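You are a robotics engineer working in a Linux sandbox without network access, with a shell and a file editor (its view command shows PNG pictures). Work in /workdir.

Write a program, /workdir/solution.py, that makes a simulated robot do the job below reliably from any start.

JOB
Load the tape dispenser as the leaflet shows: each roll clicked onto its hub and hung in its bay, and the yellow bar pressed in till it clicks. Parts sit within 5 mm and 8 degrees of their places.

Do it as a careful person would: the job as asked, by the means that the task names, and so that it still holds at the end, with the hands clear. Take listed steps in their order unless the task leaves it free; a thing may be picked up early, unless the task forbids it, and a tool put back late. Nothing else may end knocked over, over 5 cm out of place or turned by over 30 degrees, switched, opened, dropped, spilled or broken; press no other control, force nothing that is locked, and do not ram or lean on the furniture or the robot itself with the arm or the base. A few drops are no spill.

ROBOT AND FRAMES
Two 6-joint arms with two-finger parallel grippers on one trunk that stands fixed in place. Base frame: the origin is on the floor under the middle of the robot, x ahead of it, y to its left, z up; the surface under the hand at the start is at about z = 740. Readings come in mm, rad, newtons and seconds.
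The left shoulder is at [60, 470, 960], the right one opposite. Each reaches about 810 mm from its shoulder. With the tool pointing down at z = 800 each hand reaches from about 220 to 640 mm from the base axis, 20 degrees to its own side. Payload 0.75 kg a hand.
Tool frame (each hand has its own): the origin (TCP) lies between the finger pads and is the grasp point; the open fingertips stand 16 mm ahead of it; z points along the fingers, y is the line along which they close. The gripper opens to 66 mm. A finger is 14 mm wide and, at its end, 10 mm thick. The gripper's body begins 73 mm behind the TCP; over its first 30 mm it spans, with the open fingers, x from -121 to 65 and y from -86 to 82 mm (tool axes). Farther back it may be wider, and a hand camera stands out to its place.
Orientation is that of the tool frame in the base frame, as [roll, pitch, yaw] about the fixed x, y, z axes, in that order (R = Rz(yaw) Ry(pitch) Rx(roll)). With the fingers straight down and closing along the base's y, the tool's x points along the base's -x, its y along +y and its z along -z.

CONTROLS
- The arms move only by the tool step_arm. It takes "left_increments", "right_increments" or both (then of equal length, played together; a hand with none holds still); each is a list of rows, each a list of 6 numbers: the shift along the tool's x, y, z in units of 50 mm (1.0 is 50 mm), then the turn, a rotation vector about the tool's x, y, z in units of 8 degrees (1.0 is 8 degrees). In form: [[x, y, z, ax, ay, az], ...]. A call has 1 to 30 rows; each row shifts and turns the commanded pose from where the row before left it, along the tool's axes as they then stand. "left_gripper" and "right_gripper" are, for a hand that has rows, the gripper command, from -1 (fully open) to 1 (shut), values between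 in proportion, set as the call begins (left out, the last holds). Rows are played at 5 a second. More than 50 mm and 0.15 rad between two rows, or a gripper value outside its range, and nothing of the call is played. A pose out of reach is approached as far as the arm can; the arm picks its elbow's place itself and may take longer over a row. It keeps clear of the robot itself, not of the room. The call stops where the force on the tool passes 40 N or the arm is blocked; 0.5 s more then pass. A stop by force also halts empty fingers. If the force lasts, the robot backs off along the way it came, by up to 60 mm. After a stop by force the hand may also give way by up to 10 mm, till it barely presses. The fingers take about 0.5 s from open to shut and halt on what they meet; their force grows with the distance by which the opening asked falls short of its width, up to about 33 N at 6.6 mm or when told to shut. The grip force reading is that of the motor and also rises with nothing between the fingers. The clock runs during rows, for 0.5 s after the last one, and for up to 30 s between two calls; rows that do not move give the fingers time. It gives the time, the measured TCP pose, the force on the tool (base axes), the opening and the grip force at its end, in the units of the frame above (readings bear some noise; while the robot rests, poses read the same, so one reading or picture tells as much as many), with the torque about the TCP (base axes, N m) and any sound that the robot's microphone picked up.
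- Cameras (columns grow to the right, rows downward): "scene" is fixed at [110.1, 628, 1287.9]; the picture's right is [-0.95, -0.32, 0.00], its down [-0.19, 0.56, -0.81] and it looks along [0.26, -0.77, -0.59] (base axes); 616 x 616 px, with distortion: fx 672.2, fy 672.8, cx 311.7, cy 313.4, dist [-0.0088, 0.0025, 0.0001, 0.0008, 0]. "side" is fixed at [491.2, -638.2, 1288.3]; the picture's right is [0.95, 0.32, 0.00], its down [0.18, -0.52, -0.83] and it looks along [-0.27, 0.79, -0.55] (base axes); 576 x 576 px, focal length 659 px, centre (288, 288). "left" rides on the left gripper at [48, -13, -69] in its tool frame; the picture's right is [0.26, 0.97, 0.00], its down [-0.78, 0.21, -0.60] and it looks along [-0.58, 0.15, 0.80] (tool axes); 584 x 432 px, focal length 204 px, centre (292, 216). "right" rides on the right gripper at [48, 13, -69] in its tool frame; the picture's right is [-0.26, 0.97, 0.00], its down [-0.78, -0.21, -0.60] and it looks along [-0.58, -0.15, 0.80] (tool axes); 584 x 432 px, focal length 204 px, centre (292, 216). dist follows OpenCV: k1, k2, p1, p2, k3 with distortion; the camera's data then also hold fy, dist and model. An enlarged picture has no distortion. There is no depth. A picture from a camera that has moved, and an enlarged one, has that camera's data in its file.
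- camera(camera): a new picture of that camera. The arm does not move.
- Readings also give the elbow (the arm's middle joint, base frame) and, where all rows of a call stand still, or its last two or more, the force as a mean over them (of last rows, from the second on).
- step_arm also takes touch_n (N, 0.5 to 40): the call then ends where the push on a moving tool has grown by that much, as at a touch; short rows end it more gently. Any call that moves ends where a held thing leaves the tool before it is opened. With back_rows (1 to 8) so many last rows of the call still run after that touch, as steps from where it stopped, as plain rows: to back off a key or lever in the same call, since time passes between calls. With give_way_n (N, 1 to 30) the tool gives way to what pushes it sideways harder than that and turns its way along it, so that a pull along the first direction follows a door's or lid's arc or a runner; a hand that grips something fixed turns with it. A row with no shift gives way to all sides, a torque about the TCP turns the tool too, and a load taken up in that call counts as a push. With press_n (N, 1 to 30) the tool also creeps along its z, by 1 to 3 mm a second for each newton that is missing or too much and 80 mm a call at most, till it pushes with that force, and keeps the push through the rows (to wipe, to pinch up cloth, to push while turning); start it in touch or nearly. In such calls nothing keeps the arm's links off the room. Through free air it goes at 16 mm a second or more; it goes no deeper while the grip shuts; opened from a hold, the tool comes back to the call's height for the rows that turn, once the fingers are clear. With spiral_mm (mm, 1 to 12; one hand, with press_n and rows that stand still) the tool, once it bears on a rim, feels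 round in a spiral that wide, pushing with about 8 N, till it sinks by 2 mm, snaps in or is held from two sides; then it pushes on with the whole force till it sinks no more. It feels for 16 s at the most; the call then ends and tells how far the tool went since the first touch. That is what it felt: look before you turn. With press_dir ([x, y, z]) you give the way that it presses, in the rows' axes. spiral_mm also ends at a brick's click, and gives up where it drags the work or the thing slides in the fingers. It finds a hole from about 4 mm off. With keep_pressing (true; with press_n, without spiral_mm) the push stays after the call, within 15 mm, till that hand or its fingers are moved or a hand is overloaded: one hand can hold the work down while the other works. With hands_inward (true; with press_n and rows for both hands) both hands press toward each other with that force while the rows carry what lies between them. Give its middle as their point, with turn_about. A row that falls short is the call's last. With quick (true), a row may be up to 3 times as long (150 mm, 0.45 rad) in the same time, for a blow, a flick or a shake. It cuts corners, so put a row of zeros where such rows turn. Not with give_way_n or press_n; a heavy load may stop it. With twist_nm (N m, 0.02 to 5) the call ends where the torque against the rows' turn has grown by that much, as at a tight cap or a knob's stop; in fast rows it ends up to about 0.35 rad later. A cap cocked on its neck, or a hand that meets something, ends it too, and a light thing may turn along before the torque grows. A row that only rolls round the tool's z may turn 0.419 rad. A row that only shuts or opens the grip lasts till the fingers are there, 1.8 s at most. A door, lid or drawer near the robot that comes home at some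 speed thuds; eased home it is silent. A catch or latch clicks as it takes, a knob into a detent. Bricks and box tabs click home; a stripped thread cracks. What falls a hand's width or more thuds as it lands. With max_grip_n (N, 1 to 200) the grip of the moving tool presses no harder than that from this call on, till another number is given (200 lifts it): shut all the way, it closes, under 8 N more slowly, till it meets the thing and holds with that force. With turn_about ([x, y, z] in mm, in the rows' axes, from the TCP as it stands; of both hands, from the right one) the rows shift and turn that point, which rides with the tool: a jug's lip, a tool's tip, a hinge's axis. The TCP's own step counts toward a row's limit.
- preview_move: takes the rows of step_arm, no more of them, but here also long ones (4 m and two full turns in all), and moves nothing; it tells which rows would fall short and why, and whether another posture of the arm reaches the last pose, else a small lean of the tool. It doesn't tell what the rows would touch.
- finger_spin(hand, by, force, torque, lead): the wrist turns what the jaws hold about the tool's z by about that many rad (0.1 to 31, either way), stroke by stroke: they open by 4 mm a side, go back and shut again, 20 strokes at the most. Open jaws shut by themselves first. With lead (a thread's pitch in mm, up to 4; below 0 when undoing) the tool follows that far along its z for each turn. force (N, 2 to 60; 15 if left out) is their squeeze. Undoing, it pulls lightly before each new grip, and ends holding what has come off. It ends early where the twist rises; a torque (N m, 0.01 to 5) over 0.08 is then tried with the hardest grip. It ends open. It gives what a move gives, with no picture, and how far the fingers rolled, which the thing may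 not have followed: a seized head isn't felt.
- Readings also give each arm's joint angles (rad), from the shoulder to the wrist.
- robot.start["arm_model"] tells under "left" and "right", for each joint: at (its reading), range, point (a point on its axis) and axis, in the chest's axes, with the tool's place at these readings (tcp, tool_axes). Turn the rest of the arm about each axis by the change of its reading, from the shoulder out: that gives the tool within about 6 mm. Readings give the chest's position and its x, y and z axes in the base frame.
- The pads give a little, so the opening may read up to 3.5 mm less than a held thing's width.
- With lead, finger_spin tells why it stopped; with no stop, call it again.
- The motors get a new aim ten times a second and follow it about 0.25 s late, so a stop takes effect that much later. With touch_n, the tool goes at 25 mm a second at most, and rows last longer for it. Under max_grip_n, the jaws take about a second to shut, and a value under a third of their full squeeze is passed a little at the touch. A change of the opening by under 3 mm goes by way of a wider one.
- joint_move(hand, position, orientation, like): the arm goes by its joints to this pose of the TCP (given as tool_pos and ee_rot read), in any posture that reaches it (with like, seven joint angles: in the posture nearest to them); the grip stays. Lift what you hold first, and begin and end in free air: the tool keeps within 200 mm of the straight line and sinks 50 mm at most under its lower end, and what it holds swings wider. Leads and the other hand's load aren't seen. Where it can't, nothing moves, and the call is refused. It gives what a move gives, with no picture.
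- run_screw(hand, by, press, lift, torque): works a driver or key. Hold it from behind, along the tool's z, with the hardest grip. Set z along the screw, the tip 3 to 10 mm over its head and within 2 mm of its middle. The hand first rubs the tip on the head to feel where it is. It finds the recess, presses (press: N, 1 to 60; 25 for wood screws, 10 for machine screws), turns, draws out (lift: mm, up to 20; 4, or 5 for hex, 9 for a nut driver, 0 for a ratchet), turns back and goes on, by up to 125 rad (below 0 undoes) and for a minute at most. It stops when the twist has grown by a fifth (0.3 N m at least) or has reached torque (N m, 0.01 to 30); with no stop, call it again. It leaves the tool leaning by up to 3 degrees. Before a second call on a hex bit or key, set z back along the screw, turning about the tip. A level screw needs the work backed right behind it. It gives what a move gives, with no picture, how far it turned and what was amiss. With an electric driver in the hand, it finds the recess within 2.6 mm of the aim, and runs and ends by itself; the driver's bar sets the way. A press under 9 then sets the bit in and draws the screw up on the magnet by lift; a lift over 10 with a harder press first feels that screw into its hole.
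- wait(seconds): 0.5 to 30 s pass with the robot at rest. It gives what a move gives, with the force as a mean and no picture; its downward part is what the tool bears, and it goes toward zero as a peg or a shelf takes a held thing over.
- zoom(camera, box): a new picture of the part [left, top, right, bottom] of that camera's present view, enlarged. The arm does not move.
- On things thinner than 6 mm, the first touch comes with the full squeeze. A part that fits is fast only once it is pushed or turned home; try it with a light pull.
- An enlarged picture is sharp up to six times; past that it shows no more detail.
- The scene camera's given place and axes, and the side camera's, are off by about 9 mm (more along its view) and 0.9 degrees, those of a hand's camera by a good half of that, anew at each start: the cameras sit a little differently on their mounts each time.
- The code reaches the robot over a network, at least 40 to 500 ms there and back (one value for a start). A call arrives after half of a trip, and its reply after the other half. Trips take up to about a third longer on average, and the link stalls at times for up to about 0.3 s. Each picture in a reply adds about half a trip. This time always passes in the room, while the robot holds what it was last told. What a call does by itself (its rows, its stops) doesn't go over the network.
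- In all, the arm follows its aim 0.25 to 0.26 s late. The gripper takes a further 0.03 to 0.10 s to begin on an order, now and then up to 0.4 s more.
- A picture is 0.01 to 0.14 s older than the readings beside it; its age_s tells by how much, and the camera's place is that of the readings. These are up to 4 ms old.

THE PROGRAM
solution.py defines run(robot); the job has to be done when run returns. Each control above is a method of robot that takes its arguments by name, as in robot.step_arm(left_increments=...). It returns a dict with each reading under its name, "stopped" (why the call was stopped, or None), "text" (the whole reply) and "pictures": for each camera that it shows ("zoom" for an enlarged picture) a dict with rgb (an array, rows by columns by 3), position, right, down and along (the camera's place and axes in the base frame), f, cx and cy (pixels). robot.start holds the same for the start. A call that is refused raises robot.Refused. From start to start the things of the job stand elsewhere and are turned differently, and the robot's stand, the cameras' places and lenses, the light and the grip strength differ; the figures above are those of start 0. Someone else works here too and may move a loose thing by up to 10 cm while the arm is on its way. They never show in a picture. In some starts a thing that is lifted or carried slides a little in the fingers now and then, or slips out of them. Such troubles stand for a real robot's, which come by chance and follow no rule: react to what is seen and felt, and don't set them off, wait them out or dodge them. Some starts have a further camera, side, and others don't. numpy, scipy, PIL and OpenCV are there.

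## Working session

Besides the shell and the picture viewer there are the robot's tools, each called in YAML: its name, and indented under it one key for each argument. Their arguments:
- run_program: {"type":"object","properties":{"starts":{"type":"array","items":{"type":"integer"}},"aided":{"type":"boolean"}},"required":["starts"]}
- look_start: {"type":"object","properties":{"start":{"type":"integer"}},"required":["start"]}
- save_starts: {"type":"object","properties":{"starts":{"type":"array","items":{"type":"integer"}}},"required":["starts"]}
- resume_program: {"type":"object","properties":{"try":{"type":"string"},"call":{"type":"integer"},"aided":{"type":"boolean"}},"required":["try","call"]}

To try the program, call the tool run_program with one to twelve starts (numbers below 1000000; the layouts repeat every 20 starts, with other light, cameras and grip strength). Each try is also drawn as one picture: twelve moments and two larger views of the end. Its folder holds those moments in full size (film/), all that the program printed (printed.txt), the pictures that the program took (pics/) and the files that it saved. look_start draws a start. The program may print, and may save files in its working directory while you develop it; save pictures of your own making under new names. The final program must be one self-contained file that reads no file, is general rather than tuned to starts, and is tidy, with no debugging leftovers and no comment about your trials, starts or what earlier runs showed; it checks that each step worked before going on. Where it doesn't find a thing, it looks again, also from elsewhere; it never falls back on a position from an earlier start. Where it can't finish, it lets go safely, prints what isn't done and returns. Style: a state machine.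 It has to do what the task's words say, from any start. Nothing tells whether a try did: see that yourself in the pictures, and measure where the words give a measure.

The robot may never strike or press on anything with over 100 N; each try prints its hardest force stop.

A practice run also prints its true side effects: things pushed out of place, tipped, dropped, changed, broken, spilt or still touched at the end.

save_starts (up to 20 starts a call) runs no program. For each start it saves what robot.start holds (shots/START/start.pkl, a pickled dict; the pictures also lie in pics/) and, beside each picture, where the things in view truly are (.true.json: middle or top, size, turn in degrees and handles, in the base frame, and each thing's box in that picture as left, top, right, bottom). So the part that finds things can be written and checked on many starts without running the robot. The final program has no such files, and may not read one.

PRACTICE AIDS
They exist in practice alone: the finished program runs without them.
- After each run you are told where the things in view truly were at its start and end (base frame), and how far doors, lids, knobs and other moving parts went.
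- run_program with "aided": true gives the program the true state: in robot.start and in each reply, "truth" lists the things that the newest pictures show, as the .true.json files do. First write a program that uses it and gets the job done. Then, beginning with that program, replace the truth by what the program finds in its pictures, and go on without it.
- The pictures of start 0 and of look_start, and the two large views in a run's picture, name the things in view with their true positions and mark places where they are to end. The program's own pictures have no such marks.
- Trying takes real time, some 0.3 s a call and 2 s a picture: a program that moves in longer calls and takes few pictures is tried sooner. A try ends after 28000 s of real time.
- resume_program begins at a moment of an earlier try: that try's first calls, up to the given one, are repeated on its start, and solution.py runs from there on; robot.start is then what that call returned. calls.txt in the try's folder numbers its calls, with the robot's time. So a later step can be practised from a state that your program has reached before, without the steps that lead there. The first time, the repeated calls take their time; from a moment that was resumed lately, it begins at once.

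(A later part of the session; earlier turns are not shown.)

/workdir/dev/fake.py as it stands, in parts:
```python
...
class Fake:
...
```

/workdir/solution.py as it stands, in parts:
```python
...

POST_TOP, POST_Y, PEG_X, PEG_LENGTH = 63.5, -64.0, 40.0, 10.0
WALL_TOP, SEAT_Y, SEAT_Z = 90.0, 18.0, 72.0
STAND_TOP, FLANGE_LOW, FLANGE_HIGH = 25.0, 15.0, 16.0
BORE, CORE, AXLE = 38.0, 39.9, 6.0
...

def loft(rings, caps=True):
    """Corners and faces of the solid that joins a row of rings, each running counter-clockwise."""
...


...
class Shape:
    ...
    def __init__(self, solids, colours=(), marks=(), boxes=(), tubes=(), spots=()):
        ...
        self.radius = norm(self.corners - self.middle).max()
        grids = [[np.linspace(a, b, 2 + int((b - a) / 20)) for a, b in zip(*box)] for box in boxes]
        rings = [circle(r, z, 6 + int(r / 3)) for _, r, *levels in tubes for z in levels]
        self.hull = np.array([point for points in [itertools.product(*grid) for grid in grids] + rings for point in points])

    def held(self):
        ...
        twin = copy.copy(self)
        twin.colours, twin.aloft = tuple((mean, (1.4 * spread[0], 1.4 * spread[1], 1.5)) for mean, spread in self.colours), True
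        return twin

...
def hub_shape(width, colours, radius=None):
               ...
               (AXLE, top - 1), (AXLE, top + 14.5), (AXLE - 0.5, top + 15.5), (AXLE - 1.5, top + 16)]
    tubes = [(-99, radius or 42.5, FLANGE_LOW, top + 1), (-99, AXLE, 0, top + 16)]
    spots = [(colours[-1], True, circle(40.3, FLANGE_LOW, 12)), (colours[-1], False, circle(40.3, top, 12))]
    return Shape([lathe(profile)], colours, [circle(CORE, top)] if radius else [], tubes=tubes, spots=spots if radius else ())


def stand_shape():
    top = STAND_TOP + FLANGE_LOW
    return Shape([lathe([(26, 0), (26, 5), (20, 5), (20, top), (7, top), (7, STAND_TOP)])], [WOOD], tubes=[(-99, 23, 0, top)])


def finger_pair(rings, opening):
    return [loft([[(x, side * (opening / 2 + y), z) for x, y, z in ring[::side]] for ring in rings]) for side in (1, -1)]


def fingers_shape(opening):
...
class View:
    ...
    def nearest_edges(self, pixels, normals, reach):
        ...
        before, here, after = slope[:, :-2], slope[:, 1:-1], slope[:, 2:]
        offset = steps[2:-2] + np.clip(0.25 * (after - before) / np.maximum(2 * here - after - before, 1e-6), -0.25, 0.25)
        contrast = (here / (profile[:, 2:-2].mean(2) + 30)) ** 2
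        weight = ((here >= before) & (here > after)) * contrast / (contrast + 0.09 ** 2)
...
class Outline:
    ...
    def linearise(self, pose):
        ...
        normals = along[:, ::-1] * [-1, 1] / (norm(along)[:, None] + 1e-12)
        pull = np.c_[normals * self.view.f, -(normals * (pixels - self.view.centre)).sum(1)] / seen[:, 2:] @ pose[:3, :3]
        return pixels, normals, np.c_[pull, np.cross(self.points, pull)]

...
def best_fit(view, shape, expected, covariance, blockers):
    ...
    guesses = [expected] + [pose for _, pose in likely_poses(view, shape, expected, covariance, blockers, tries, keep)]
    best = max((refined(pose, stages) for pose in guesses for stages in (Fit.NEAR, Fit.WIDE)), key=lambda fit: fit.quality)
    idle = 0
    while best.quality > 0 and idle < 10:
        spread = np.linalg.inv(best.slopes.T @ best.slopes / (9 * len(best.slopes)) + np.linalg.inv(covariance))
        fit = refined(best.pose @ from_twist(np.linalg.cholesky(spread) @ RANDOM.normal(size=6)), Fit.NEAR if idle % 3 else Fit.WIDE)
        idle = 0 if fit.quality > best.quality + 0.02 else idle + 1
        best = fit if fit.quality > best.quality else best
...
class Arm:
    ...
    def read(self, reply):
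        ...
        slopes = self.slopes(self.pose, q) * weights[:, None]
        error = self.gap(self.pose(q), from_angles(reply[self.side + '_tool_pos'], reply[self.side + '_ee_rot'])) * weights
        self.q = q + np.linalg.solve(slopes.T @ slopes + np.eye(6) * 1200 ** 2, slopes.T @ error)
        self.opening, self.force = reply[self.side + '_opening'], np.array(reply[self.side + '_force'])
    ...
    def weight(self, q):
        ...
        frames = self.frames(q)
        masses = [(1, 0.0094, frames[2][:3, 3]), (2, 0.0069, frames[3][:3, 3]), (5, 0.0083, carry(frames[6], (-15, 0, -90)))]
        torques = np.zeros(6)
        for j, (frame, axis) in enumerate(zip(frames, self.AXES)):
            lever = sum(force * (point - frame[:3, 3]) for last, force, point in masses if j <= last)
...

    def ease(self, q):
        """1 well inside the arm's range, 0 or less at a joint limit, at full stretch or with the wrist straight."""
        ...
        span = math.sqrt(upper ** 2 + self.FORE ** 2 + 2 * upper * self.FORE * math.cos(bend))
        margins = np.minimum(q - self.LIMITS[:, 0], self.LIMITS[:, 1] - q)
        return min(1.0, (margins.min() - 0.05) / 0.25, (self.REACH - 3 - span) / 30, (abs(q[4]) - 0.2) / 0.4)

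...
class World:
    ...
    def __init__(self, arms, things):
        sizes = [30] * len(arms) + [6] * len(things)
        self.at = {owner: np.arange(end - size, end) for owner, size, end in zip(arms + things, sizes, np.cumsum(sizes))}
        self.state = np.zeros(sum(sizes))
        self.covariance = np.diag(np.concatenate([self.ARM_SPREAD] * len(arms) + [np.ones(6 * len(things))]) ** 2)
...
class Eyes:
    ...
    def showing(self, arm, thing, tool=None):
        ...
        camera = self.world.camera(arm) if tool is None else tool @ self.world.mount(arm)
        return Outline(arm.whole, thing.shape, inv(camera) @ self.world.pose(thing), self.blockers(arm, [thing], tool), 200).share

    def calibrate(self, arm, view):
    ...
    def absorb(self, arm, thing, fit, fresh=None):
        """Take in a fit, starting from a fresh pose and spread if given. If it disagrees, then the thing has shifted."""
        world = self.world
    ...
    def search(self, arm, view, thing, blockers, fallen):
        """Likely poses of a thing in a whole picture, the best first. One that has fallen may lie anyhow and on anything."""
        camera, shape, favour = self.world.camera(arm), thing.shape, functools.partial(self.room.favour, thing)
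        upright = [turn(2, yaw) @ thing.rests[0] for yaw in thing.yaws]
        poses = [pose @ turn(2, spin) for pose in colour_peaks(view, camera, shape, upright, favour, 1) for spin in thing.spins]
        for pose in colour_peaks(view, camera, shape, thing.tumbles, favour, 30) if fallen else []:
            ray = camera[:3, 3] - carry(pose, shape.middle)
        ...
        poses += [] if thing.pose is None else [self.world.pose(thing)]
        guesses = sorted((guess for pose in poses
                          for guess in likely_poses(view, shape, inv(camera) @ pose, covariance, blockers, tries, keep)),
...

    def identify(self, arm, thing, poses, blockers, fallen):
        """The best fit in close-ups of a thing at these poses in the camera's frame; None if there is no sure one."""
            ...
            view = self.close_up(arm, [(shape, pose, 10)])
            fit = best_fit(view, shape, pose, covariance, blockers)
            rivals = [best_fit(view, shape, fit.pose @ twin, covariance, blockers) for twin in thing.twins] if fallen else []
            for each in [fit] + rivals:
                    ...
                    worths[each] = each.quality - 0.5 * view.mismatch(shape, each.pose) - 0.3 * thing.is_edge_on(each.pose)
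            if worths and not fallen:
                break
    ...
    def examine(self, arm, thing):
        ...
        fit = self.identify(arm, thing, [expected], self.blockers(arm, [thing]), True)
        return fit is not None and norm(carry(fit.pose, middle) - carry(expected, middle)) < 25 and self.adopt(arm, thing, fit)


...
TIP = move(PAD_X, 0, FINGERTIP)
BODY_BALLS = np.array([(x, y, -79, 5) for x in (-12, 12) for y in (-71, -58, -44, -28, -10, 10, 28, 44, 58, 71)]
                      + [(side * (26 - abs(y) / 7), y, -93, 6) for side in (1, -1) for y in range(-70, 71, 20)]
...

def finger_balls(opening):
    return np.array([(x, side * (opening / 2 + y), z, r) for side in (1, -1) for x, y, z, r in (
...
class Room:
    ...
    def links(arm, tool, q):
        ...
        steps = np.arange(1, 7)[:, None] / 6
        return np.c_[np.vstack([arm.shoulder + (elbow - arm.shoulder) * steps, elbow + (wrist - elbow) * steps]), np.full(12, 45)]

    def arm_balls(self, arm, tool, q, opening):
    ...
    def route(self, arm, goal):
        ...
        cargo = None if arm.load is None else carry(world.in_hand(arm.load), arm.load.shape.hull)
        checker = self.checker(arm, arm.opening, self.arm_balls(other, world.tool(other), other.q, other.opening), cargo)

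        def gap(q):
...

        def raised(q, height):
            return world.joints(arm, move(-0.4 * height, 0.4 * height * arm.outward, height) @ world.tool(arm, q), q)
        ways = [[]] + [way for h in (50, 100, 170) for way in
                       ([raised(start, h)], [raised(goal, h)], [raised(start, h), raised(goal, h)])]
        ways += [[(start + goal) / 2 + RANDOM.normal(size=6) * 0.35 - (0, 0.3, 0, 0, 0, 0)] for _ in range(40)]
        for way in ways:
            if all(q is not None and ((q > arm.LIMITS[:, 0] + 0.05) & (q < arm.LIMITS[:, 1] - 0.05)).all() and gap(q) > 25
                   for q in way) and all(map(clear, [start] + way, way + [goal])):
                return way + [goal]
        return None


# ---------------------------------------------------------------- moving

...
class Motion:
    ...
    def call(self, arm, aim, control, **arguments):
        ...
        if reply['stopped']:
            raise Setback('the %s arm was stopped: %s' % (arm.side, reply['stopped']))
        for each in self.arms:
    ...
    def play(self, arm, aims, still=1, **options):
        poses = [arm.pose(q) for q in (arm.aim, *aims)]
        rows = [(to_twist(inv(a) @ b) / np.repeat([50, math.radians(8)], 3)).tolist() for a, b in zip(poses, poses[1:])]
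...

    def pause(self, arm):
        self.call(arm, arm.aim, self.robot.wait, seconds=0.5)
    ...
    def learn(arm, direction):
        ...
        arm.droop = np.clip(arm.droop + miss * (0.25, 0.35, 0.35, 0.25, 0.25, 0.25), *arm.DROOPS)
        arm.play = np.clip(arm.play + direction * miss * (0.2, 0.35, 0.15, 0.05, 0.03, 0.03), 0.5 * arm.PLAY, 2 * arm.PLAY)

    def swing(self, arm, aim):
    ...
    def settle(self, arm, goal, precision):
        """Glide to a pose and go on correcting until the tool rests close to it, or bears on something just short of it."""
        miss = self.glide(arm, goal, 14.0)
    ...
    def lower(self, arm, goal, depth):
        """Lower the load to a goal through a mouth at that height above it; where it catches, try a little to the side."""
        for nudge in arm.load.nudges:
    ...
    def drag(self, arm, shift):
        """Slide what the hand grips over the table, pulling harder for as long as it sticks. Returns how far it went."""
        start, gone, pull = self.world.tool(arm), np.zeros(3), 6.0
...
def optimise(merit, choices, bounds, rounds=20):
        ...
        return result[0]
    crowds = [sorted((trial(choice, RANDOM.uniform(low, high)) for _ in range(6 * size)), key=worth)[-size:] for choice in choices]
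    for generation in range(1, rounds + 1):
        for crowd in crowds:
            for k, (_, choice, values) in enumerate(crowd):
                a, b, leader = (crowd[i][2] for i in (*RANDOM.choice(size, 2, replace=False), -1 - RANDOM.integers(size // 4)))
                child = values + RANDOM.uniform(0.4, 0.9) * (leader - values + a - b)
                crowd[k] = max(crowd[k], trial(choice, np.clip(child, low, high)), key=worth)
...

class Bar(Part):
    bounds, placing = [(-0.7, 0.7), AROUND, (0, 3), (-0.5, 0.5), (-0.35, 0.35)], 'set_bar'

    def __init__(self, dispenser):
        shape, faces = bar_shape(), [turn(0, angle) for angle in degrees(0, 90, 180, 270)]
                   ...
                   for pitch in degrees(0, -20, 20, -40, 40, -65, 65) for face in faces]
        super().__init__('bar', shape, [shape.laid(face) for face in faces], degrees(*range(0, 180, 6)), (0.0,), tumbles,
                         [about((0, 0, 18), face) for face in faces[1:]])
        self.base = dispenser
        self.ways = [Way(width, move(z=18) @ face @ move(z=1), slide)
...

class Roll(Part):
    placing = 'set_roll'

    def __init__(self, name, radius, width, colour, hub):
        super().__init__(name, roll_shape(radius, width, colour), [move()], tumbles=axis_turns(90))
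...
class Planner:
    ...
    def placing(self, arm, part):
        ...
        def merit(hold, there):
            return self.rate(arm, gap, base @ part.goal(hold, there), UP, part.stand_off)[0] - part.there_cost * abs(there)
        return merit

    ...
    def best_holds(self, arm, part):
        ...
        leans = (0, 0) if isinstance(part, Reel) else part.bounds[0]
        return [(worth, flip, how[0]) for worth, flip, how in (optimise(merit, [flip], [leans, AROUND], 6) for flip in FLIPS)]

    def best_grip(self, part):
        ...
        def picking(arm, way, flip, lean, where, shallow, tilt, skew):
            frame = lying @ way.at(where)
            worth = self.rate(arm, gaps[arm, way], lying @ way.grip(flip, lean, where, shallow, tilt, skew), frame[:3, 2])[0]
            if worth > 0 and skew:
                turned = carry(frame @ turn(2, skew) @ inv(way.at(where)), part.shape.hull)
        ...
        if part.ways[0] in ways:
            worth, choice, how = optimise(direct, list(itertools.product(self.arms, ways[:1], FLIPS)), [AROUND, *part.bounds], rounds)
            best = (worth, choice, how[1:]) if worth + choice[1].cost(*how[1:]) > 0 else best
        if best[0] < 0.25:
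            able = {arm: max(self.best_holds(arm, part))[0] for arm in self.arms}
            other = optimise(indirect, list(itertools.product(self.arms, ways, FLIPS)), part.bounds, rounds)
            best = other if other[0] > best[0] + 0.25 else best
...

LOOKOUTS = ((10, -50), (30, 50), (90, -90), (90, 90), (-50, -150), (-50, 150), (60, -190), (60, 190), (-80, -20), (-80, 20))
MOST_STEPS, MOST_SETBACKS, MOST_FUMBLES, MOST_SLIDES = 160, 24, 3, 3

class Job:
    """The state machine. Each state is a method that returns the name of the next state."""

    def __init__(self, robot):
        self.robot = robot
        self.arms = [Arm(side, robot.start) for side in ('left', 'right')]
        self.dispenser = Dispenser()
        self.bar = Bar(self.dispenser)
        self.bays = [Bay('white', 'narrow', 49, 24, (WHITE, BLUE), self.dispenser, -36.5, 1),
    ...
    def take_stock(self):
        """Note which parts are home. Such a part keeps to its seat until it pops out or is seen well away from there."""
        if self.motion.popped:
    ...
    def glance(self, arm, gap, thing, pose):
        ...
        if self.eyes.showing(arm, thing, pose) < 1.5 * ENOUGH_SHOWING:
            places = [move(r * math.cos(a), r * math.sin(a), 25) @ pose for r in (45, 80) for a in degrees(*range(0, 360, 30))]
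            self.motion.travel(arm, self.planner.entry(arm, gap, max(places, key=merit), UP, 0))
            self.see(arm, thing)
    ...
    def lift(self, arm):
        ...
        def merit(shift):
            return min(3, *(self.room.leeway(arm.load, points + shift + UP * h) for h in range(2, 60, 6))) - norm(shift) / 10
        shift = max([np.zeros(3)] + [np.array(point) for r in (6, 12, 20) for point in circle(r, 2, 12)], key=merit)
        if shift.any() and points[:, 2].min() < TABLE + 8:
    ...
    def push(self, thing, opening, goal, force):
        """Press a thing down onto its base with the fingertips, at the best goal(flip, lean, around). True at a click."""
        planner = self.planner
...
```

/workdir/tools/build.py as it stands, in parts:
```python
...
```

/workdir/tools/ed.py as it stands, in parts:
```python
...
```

```bash
cd /workdir; cat > /tmp/tidy.py <<'E'
exec(open('/workdir/tools/ed.py').read())
S,V,A,Y,M,P,J=['src/%s.py'%n for n in('20_shapes','30_vision','40_arm','50_eyes','60_motion','70_plans','80_job')]
sub(S,'''        grids = [[np.linspace(a, b, 2 + int((b - a) / 20)) for a, b in zip(*box)] for box in boxes]
''','''        grids = [itertools.product(*(np.linspace(a, b, 2 + int((b - a) / 20)) for a, b in zip(*box))) for box in boxes]
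''')
sub(S,'''[point for points in [itertools.product(*grid) for grid in grids] + rings for point in points]''','''[point for points in grids + rings for point in points]''')
sub(S,'''        twin.colours, twin.aloft = tuple((mean, (1.4 * spread[0], 1.4 * spread[1], 1.5)) for mean, spread in self.colours), True
''','''        twin.colours = tuple((mean, (1.4 * spread[0], 1.4 * spread[1], 1.5)) for mean, spread in self.colours)
        twin.aloft = True
''')
between(S,'''    spots = [(colours[-1], True''','''def stand_shape''','''    if not radius:
        return Shape([lathe(profile)], colours, tubes=tubes)
    spots = [(colours[-1], True, circle(40.3, FLANGE_LOW, 12)), (colours[-1], False, circle(40.3, top, 12))]
    return Shape([lathe(profile)], colours, [circle(CORE, top)], tubes=tubes, spots=spots)


''')
sub(S,'''    return Shape([lathe([(26, 0), (26, 5), (20, 5), (20, top), (7, top), (7, STAND_TOP)])], [WOOD], tubes=[(-99, 23, 0, top)])
''','''    spool = lathe([(26, 0), (26, 5), (20, 5), (20, top), (7, top), (7, AXLE_END)])
    return Shape([spool], [WOOD], tubes=[(SOLID, 23, 0, top)])
''')
sub(S,'''    return [loft([[(x, side * (opening / 2 + y), z) for x, y, z in ring[::side]] for ring in rings]) for side in (1, -1)]
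''','''    return [loft([[(x, side * (opening / 2 + y), z) for x, y, z in ring[::side]] for ring in rings])
            for side in (1, -1)]
''')
sub(S,'''tubes = [(-99, radius or 42.5, FLANGE_LOW, top + 1), (-99, AXLE, 0, top + 16)]''','''tubes = [(SOLID, radius or 42.5, FLANGE_LOW, top + 1), (SOLID, AXLE, 0, top + 16)]''')
for f in (S,P,J): sub(f,'STAND_TOP','AXLE_END',0)
between(S,'''POST_TOP, POST_Y''','''def loft(''','''# The dispenser: its post with the sockets for the bar's pegs, and its walls with the seats for the axles.
POST_TOP, POST_Y, PEG_X, PEG_LENGTH = 63.5, -64.0, 40.0, 10.0
WALL_TOP, SEAT_Y, SEAT_Z = 90.0, 18.0, 72.0
BAR_HEIGHT, BAR_WIDTH = 26.0, 18.0
# A hub on its stand: the height of its axle's end over the table, and of its flange's faces over that end.
AXLE_END, FLANGE_LOW, FLANGE_HIGH = 25.0, 15.0, 16.0
# Radii of a roll's bore, of its cardboard core and of an axle; SOLID is the inner radius of a tube with no bore.
BORE, CORE, AXLE, SOLID = 38.0, 39.9, 6.0, -99.0
# The middle of a fingertip in the tool frame.
FINGERTIP, PAD_X = 16.0, 3.3


''')
sub(V,'''        offset = steps[2:-2] + np.clip(0.25 * (after - before) / np.maximum(2 * here - after - before, 1e-6), -0.25, 0.25)
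''','''        peak = 0.25 * (after - before) / np.maximum(2 * here - after - before, 1e-6)
        offset = steps[2:-2] + np.clip(peak, -0.25, 0.25)
''')
sub(V,'''        pull = np.c_[normals * self.view.f, -(normals * (pixels - self.view.centre)).sum(1)] / seen[:, 2:] @ pose[:3, :3]
''','''        by_depth = -(normals * (pixels - self.view.centre)).sum(1)
        pull = np.c_[normals * self.view.f, by_depth] / seen[:, 2:] @ pose[:3, :3]
''')
sub(V,'''    best = max((refined(pose, stages) for pose in guesses for stages in (Fit.NEAR, Fit.WIDE)), key=lambda fit: fit.quality)
    idle = 0
''','''    fits = [refined(pose, stages) for pose in guesses for stages in (Fit.NEAR, Fit.WIDE)]
    best, idle = max(fits, key=lambda fit: fit.quality), 0
''')
sub(V,'''        fit = refined(best.pose @ from_twist(np.linalg.cholesky(spread) @ RANDOM.normal(size=6)), Fit.NEAR if idle % 3 else Fit.WIDE)
''','''        hop = from_twist(np.linalg.cholesky(spread) @ RANDOM.normal(size=6))
        fit = refined(best.pose @ hop, Fit.NEAR if idle % 3 else Fit.WIDE)
''')
sub(A,'''        error = self.gap(self.pose(q), from_angles(reply[self.side + '_tool_pos'], reply[self.side + '_ee_rot'])) * weights
''','''        tool = from_angles(reply[self.side + '_tool_pos'], reply[self.side + '_ee_rot'])
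        error = self.gap(self.pose(q), tool) * weights
''')
sub(A,'''        masses = [(1, 0.0094, frames[2][:3, 3]), (2, 0.0069, frames[3][:3, 3]), (5, 0.0083, carry(frames[6], (-15, 0, -90)))]
''','''        masses = [(1, 0.0094, frames[2][:3, 3]), (2, 0.0069, frames[3][:3, 3]),
                  (5, 0.0083, carry(frames[6], (-15, 0, -90)))]
''')
sub(A,'''        self.at = {owner: np.arange(end - size, end) for owner, size, end in zip(arms + things, sizes, np.cumsum(sizes))}
''','''        self.at = dict(zip(arms + things, np.split(np.arange(sum(sizes)), np.cumsum(sizes))))
''')
sub(Y,'''        return Outline(arm.whole, thing.shape, inv(camera) @ self.world.pose(thing), self.blockers(arm, [thing], tool), 200).share
''','''        pose = inv(camera) @ self.world.pose(thing)
        return Outline(arm.whole, thing.shape, pose, self.blockers(arm, [thing], tool), 200).share
''')
sub(Y,'''"""Take in a fit, starting from a fresh pose and spread if given. If it disagrees, then the thing has shifted."""''','''"""Take in a fit, from a fresh pose and spread if given. If it disagrees, then the thing has shifted."""''')
sub(Y,'''"""Likely poses of a thing in a whole picture, the best first. One that has fallen may lie anyhow and on anything."""''','''"""Likely poses of a thing in a whole picture, the best first. A fallen one may lie anyhow, on anything."""''')
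sub(Y,'''        poses = [pose @ turn(2, spin) for pose in colour_peaks(view, camera, shape, upright, favour, 1) for spin in thing.spins]
''','''        peaks = colour_peaks(view, camera, shape, upright, favour, 1)
        poses = [pose @ turn(2, spin) for pose in peaks for spin in thing.spins]
''')
between(Y,'''        guesses = sorted((guess for pose in poses''','''    def identify''','''        guesses = [guess for pose in poses
                   for guess in likely_poses(view, shape, inv(camera) @ pose, covariance, blockers, tries, keep)]
        guesses = sorted(guesses, key=lambda guess: -guess[0])[:30 if fallen else 5]
        fits = [Fit(view, shape, pose, pose, covariance, blockers, Fit.NEAR) for _, pose in guesses]
        return [fit.pose for fit in sorted(fits, key=lambda fit: -fit.quality)
                if fit.good and fit.share > (0.35 if fallen else 0.6) and not thing.is_edge_on(fit.pose)]

''')
between(Y,'''            fit = best_fit(view, shape, pose, covariance, blockers)
            rivals''','''            if worths and not fallen''','''            fits = [best_fit(view, shape, pose, covariance, blockers)]
            fits += [best_fit(view, shape, fits[0].pose @ twin, covariance, blockers) for twin in thing.twins if fallen]
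            for fit in fits:
                if fit.sure and (not fallen or self.room.supports(thing, camera @ fit.pose)):
                    worths[fit] = fit.quality - 0.5 * view.mismatch(shape, fit.pose) - 0.3 * thing.is_edge_on(fit.pose)
''')
sub(Y,'''        return fit is not None and norm(carry(fit.pose, middle) - carry(expected, middle)) < 25 and self.adopt(arm, thing, fit)
''','''        if fit is None or norm(carry(fit.pose, middle) - carry(expected, middle)) > 25:
            return False
        return self.adopt(arm, thing, fit)
''')
between(M,'''BODY_BALLS = ''','''def finger_balls''','''# The gripper's body as balls (x, y, z, radius) in the tool frame: rail, housing, camera and wrist.
BODY_BALLS = np.array([(x, y, -79, 5) for x in (-12, 12) for y in (-71, -58, -44, -28, -10, 10, 28, 44, 58, 71)]
                      + [(side * (26 - abs(y) / 7), y, -93, 6) for side in (1, -1) for y in range(-70, 71, 20)]
                      + [(x, y, z, 16) for x, z in ((-76, -122), (-98, -106)) for y in (-10, 10)]
                      + [(-45, 0, -120, 16), (53, 6, -77, 15), (53, -6, -77, 15), (-6, 0, -118, 33), (0, 0, -165, 40)])


''')
sub(M,'''        return np.c_[np.vstack([arm.shoulder + (elbow - arm.shoulder) * steps, elbow + (wrist - elbow) * steps]), np.full(12, 45)]
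''','''        middles = np.vstack([arm.shoulder + (elbow - arm.shoulder) * steps, elbow + (wrist - elbow) * steps])
        return np.c_[middles, np.full(12, 45)]
''')
sub(M,'''        checker = self.checker(arm, arm.opening, self.arm_balls(other, world.tool(other), other.q, other.opening), cargo)
''','''        rival = self.arm_balls(other, world.tool(other), other.q, other.opening)
        checker = self.checker(arm, arm.opening, rival, cargo)
''')
between(M,'''        def raised(q, height):''','''        ways = [[]]''','''        def free(q):
            return q is not None and (q - arm.LIMITS[:, 0]).min() > 0.05 < (arm.LIMITS[:, 1] - q).min() and gap(q) > 25

        def raised(q, height):
            return world.joints(arm, move(-0.4 * height, 0.4 * height * arm.outward, height) @ world.tool(arm, q), q)
''')
sub(M,'''(q - arm.LIMITS[:, 0]).min() > 0.05 < (arm.LIMITS[:, 1] - q).min()''','''arm.margin(q) > 0.05''')
between(M,'''        for way in ways:
            if all(q is not None''','''# ---------------------------------------------------------------- moving''','''        for way in ways:
            if all(map(free, way)) and all(map(clear, [start] + way, way + [goal])):
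                return way + [goal]
        return None


''')
sub(A,'''    def ease(self, q):''','''    def margin(self, q):
        """How far the joint that is nearest to a limit is from it."""
        return np.minimum(q - self.LIMITS[:, 0], self.LIMITS[:, 1] - q).min()

    def ease(self, q):''')
sub(A,'''        margins = np.minimum(q - self.LIMITS[:, 0], self.LIMITS[:, 1] - q)
        return min(1.0, (margins.min() - 0.05)''','''        return min(1.0, (self.margin(q) - 0.05)''')
between(M,'''        poses = [arm.pose(q) for q in (arm.aim, *aims)]''','''    def pause''','''        """Aim the motors at these joint angles, one a row, and then hold still for some rows."""
        poses, units = [arm.pose(q) for q in (arm.aim, *aims)], np.repeat([50, math.radians(8)], 3)
        rows = [(to_twist(inv(a) @ b) / units).tolist() for a, b in zip(poses, poses[1:])] + [[0.0] * 6] * still
        self.call(arm, aims[-1], self.robot.step_arm, **{arm.side + '_increments': rows}, **options)

''')
sub(M,'''        arm.play = np.clip(arm.play + direction * miss * (0.2, 0.35, 0.15, 0.05, 0.03, 0.03), 0.5 * arm.PLAY, 2 * arm.PLAY)
''','''        play = arm.play + direction * miss * (0.2, 0.35, 0.15, 0.05, 0.03, 0.03)
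        arm.play = np.clip(play, 0.5 * arm.PLAY, 2 * arm.PLAY)
''')
sub(M,'''"""Glide to a pose and go on correcting until the tool rests close to it, or bears on something just short of it."""''','''"""Glide to a pose and correct until the tool rests close to it, or bears on something just short of it."""''')
sub(M,'''"""Lower the load to a goal through a mouth at that height above it; where it catches, try a little to the side."""''','''"""Lower the load to a goal through a mouth that far above it; where it catches, try a little to the side."""''')
sub(M,'''"""Slide what the hand grips over the table, pulling harder for as long as it sticks. Returns how far it went."""''','''"""Slide what the hand grips over the table, pulling harder while it sticks. Returns how far it went."""''')
sub(M,'''raise Setback('the %s arm was stopped: %s' % (arm.side, reply['stopped']))''','''raise Setback(reply['stopped'])''')
sub(P,'''    crowds = [sorted((trial(choice, RANDOM.uniform(low, high)) for _ in range(6 * size)), key=worth)[-size:] for choice in choices]
''','''    crowds = [sorted((trial(choice, RANDOM.uniform(low, high)) for _ in range(6 * size)), key=worth)[-size:]
              for choice in choices]
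''')
sub(P,'''                a, b, leader = (crowd[i][2] for i in (*RANDOM.choice(size, 2, replace=False), -1 - RANDOM.integers(size // 4)))
''','''                a, b = (crowd[i][2] for i in RANDOM.choice(size, 2, replace=False))
                leader = crowd[-1 - RANDOM.integers(size // 4)][2]
''')
sub(P,'''        super().__init__('bar', shape, [shape.laid(face) for face in faces], degrees(*range(0, 180, 6)), (0.0,), tumbles,
                         [about((0, 0, 18), face) for face in faces[1:]])
''','''        super().__init__('bar', shape, [shape.laid(face) for face in faces], degrees(*range(0, 180, 6)),
                         tumbles=tumbles, twins=[about((0, 0, 18), face) for face in faces[1:]])
''')
sub(P,'''class Bar(Part):
''','''class Bar(Part):
    """It may be held from any of its four long sides; only a hold from above lets its pegs into the sockets."""

''')
sub(P,'''class Roll(Part):
''','''class Roll(Part):
    """Origin in the middle of its lower face. It is held by its wall, with one finger inside, or by its rim."""

''')
sub(P,'''            return self.rate(arm, gap, base @ part.goal(hold, there), UP, part.stand_off)[0] - part.there_cost * abs(there)
''','''            worth = self.rate(arm, gap, base @ part.goal(hold, there), UP, part.stand_off)[0]
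            return worth - part.there_cost * abs(there)
''')
sub(P,'''        return [(worth, flip, how[0]) for worth, flip, how in (optimise(merit, [flip], [leans, AROUND], 6) for flip in FLIPS)]
''','''        results = [optimise(merit, [flip], [leans, AROUND], 6) for flip in FLIPS]
        return [(worth, flip, how[0]) for worth, flip, how in results]
''')
sub(P,'''            frame = lying @ way.at(where)
            worth = self.rate(arm, gaps[arm, way], lying @ way.grip(flip, lean, where, shallow, tilt, skew), frame[:3, 2])[0]
''','''            frame, tool = lying @ way.at(where), lying @ way.grip(flip, lean, where, shallow, tilt, skew)
            worth = self.rate(arm, gaps[arm, way], tool, frame[:3, 2])[0]
''')
sub(P,'''            worth, choice, how = optimise(direct, list(itertools.product(self.arms, ways[:1], FLIPS)), [AROUND, *part.bounds], rounds)
''','''            choices = itertools.product(self.arms, ways[:1], FLIPS)
            worth, choice, how = optimise(direct, choices, [AROUND, *part.bounds], rounds)
''')
sub(P,'''list(itertools.product(self.arms, ways, FLIPS))''','''itertools.product(self.arms, ways, FLIPS)''')
sub(J,'''list(itertools.product(self.arms, FLIPS))''','''itertools.product(self.arms, FLIPS)''')
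sub(J,'''LOOKOUTS = ((10, -50), (30, 50), (90, -90), (90, 90), (-50, -150), (-50, 150), (60, -190), (60, 190), (-80, -20), (-80, 20))
''','''# Points to look at in turn, measured from the dispenser.
LOOKOUTS = ((10, -50), (30, 50), (90, -90), (90, 90), (-50, -150), (-50, 150), (60, -190), (60, 190),
            (-80, -20), (-80, 20))
''')
sub(J,'''"""Note which parts are home. Such a part keeps to its seat until it pops out or is seen well away from there."""''','''"""Note which parts are home. Such a part counts as home until it pops out or is seen well off its seat."""''')
sub(J,'''            places = [move(r * math.cos(a), r * math.sin(a), 25) @ pose for r in (45, 80) for a in degrees(*range(0, 360, 30))]
''','''            places = [move(*point) @ pose for r in (45, 80) for point in circle(r, 25, 12)]
''')
sub(J,'''            return min(3, *(self.room.leeway(arm.load, points + shift + UP * h) for h in range(2, 60, 6))) - norm(shift) / 10
''','''            gaps = [self.room.leeway(arm.load, points + shift + UP * height) for height in range(2, 60, 6)]
            return min(3, *gaps) - norm(shift) / 10
''')
sub(J,'''"""Press a thing down onto its base with the fingertips, at the best goal(flip, lean, around). True at a click."""''','''"""Press a thing onto its base with the fingertips, at the best goal(flip, lean, around). True at a click."""''')
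sub(J,'''            return planner.rate(arm, gaps[arm], goal(flip, lean, around))[0] - 0.3 * abs(lean) - 0.1 * planner.is_parked(arm)
''','''            worth = planner.rate(arm, gaps[arm], goal(flip, lean, around))[0]
            return worth - 0.3 * abs(lean) - 0.1 * planner.is_parked(arm)
''')
sub(J,'''        _, k, how = optimise(merit, range(4), [(room.front + 65, room.back - 65), (room.right + 130, room.left - 55), AROUND, AROUND])
''','''        patch = [(room.front + 65, room.back - 65), (room.right + 130, room.left - 55)]
        _, k, how = optimise(merit, range(4), patch + [AROUND, AROUND])
''')
sub(J,'''        if thing.pose is not None and self.eyes.showing(arm, thing) > 2 * ENOUGH_SHOWING and not self.eyes.look(arm, [thing]):
            return True
''','''        in_sight = thing.pose is not None and self.eyes.showing(arm, thing) > 2 * ENOUGH_SHOWING
        if in_sight and not self.eyes.look(arm, [thing]):
            return True
''')
sub(J,'''            take = move(x, y, z) @ turn(2, heading * taker.outward) @ turn(1, -rise) @ turn(0, roll) @ turn(1, -math.pi / 2)
''','''            take = from_angles((x, y, z), (roll, -rise, heading * taker.outward)) @ turn(1, -math.pi / 2)
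''')
between(J,'''        worth, hold, how = optimise(merit, [hold for''','''        if worth <= 0:
            return 'put_down\'''','''        space = [(self.room.front + 80, self.room.back - 80), (-250, 250), (900, 1080)]
        worth, hold, how = optimise(merit, [hold for hold in holds if hold[0] > holds[0][0] - 0.2],
                                    space + [(1.2, 3.0), (0, 1.0), AROUND, AROUND], 28)
''')
sub(J,"""['the bar is not pressed in']""","""['the bar is not known to be pressed in']""")
sub(J,'''    """The state machine. Each state is a method that returns the name of the next state."""
''','''    """The state machine. Each state is a method that returns the name of the next state.

    begin, survey (with rethink and examine) find the parts. review then chooses each step from what has been
    seen, heard and felt: pick (after make_room, if need be), hand_over, put_down, set_bar, press_bar, set_hub,
    set_roll, press_roll, hang_reel, and at last finish. A setback in any state leads to recover and a new survey,
    and too many of them to give_up.
    """
''')
E
python /tmp/tidy.py && python tools/build.py final && awk 'length($0)>120 {print FILENAME":"FNR": "$0}' src/*.py; wc -l solution.py; timeout 300 python dev/plan_all.py 0 15 | cut -c1-200
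```

```text
2107 solution.py
The dispenser is loaded.
0 ok pick 0.67 lw180|set_ba|pick 1.00 lw110|set_ro|press_|pick 0.92 lw120|hand_o 1.45 130|hang_r|pick 1.00 rw133|set_ro|press_|pick 0.93 rw123|hand_o 1.45 130|hang_r|finish 66 237
The dispenser is loaded.
15 ok pick 0.43 lw180|set_ba|pick 0.98 lw110|set_ro|press_|pick 0.50 lw120|hand_o 1.45 -230|hand_o 1.45 100|hang_r|pick 0.81 lw133|set_ro|press_|pick 0.78 rw120|hand_o 1.47 100|hang_r|finish 77 262
```

```bash
cd /workdir && ls && wc -l src/* && ls runs | tail -20 && cat tools/build.py
```

```text
dev
pics
runs
shots
solution.py
src
src_v1
src_v2
src_v3
src_v4
start0
tools
    98 src/10_geometry.py
   204 src/20_shapes.py
   244 src/30_vision.py
   239 src/40_arm.py
   163 src/50_eyes.py
   285 src/60_motion.py
   331 src/70_plans.py
   541 src/80_job.py
     2 src/90_run.py
  2107 total
029_start28
029_start29
029_start30
029_start31
029_start32
029_start33
029_start34
029_start35
029_start6
030_start40
030_start41
030_start43
030_start44
030_start45
030_start48
031_start48
032_start48
033_start48
034_start41
035_start42
import sys,glob,base64
# usage: build.py final | dev [extra.py] [checkpoint.pkl]
src=''.join(open(f).read() for f in sorted(glob.glob('/workdir/src/*.py')))
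if sys.argv[1]=='dev':
    src+=open('/workdir/dev/dbg.py').read()
    for a in sys.argv[2:]:
        src+=open(a).read() if a.endswith('.py') else '\nRESUME = %r\n'%base64.b64encode(open(a,'rb').read())
open('/workdir/solution.py','w').write(src); compile(src,'solution.py','exec')
```

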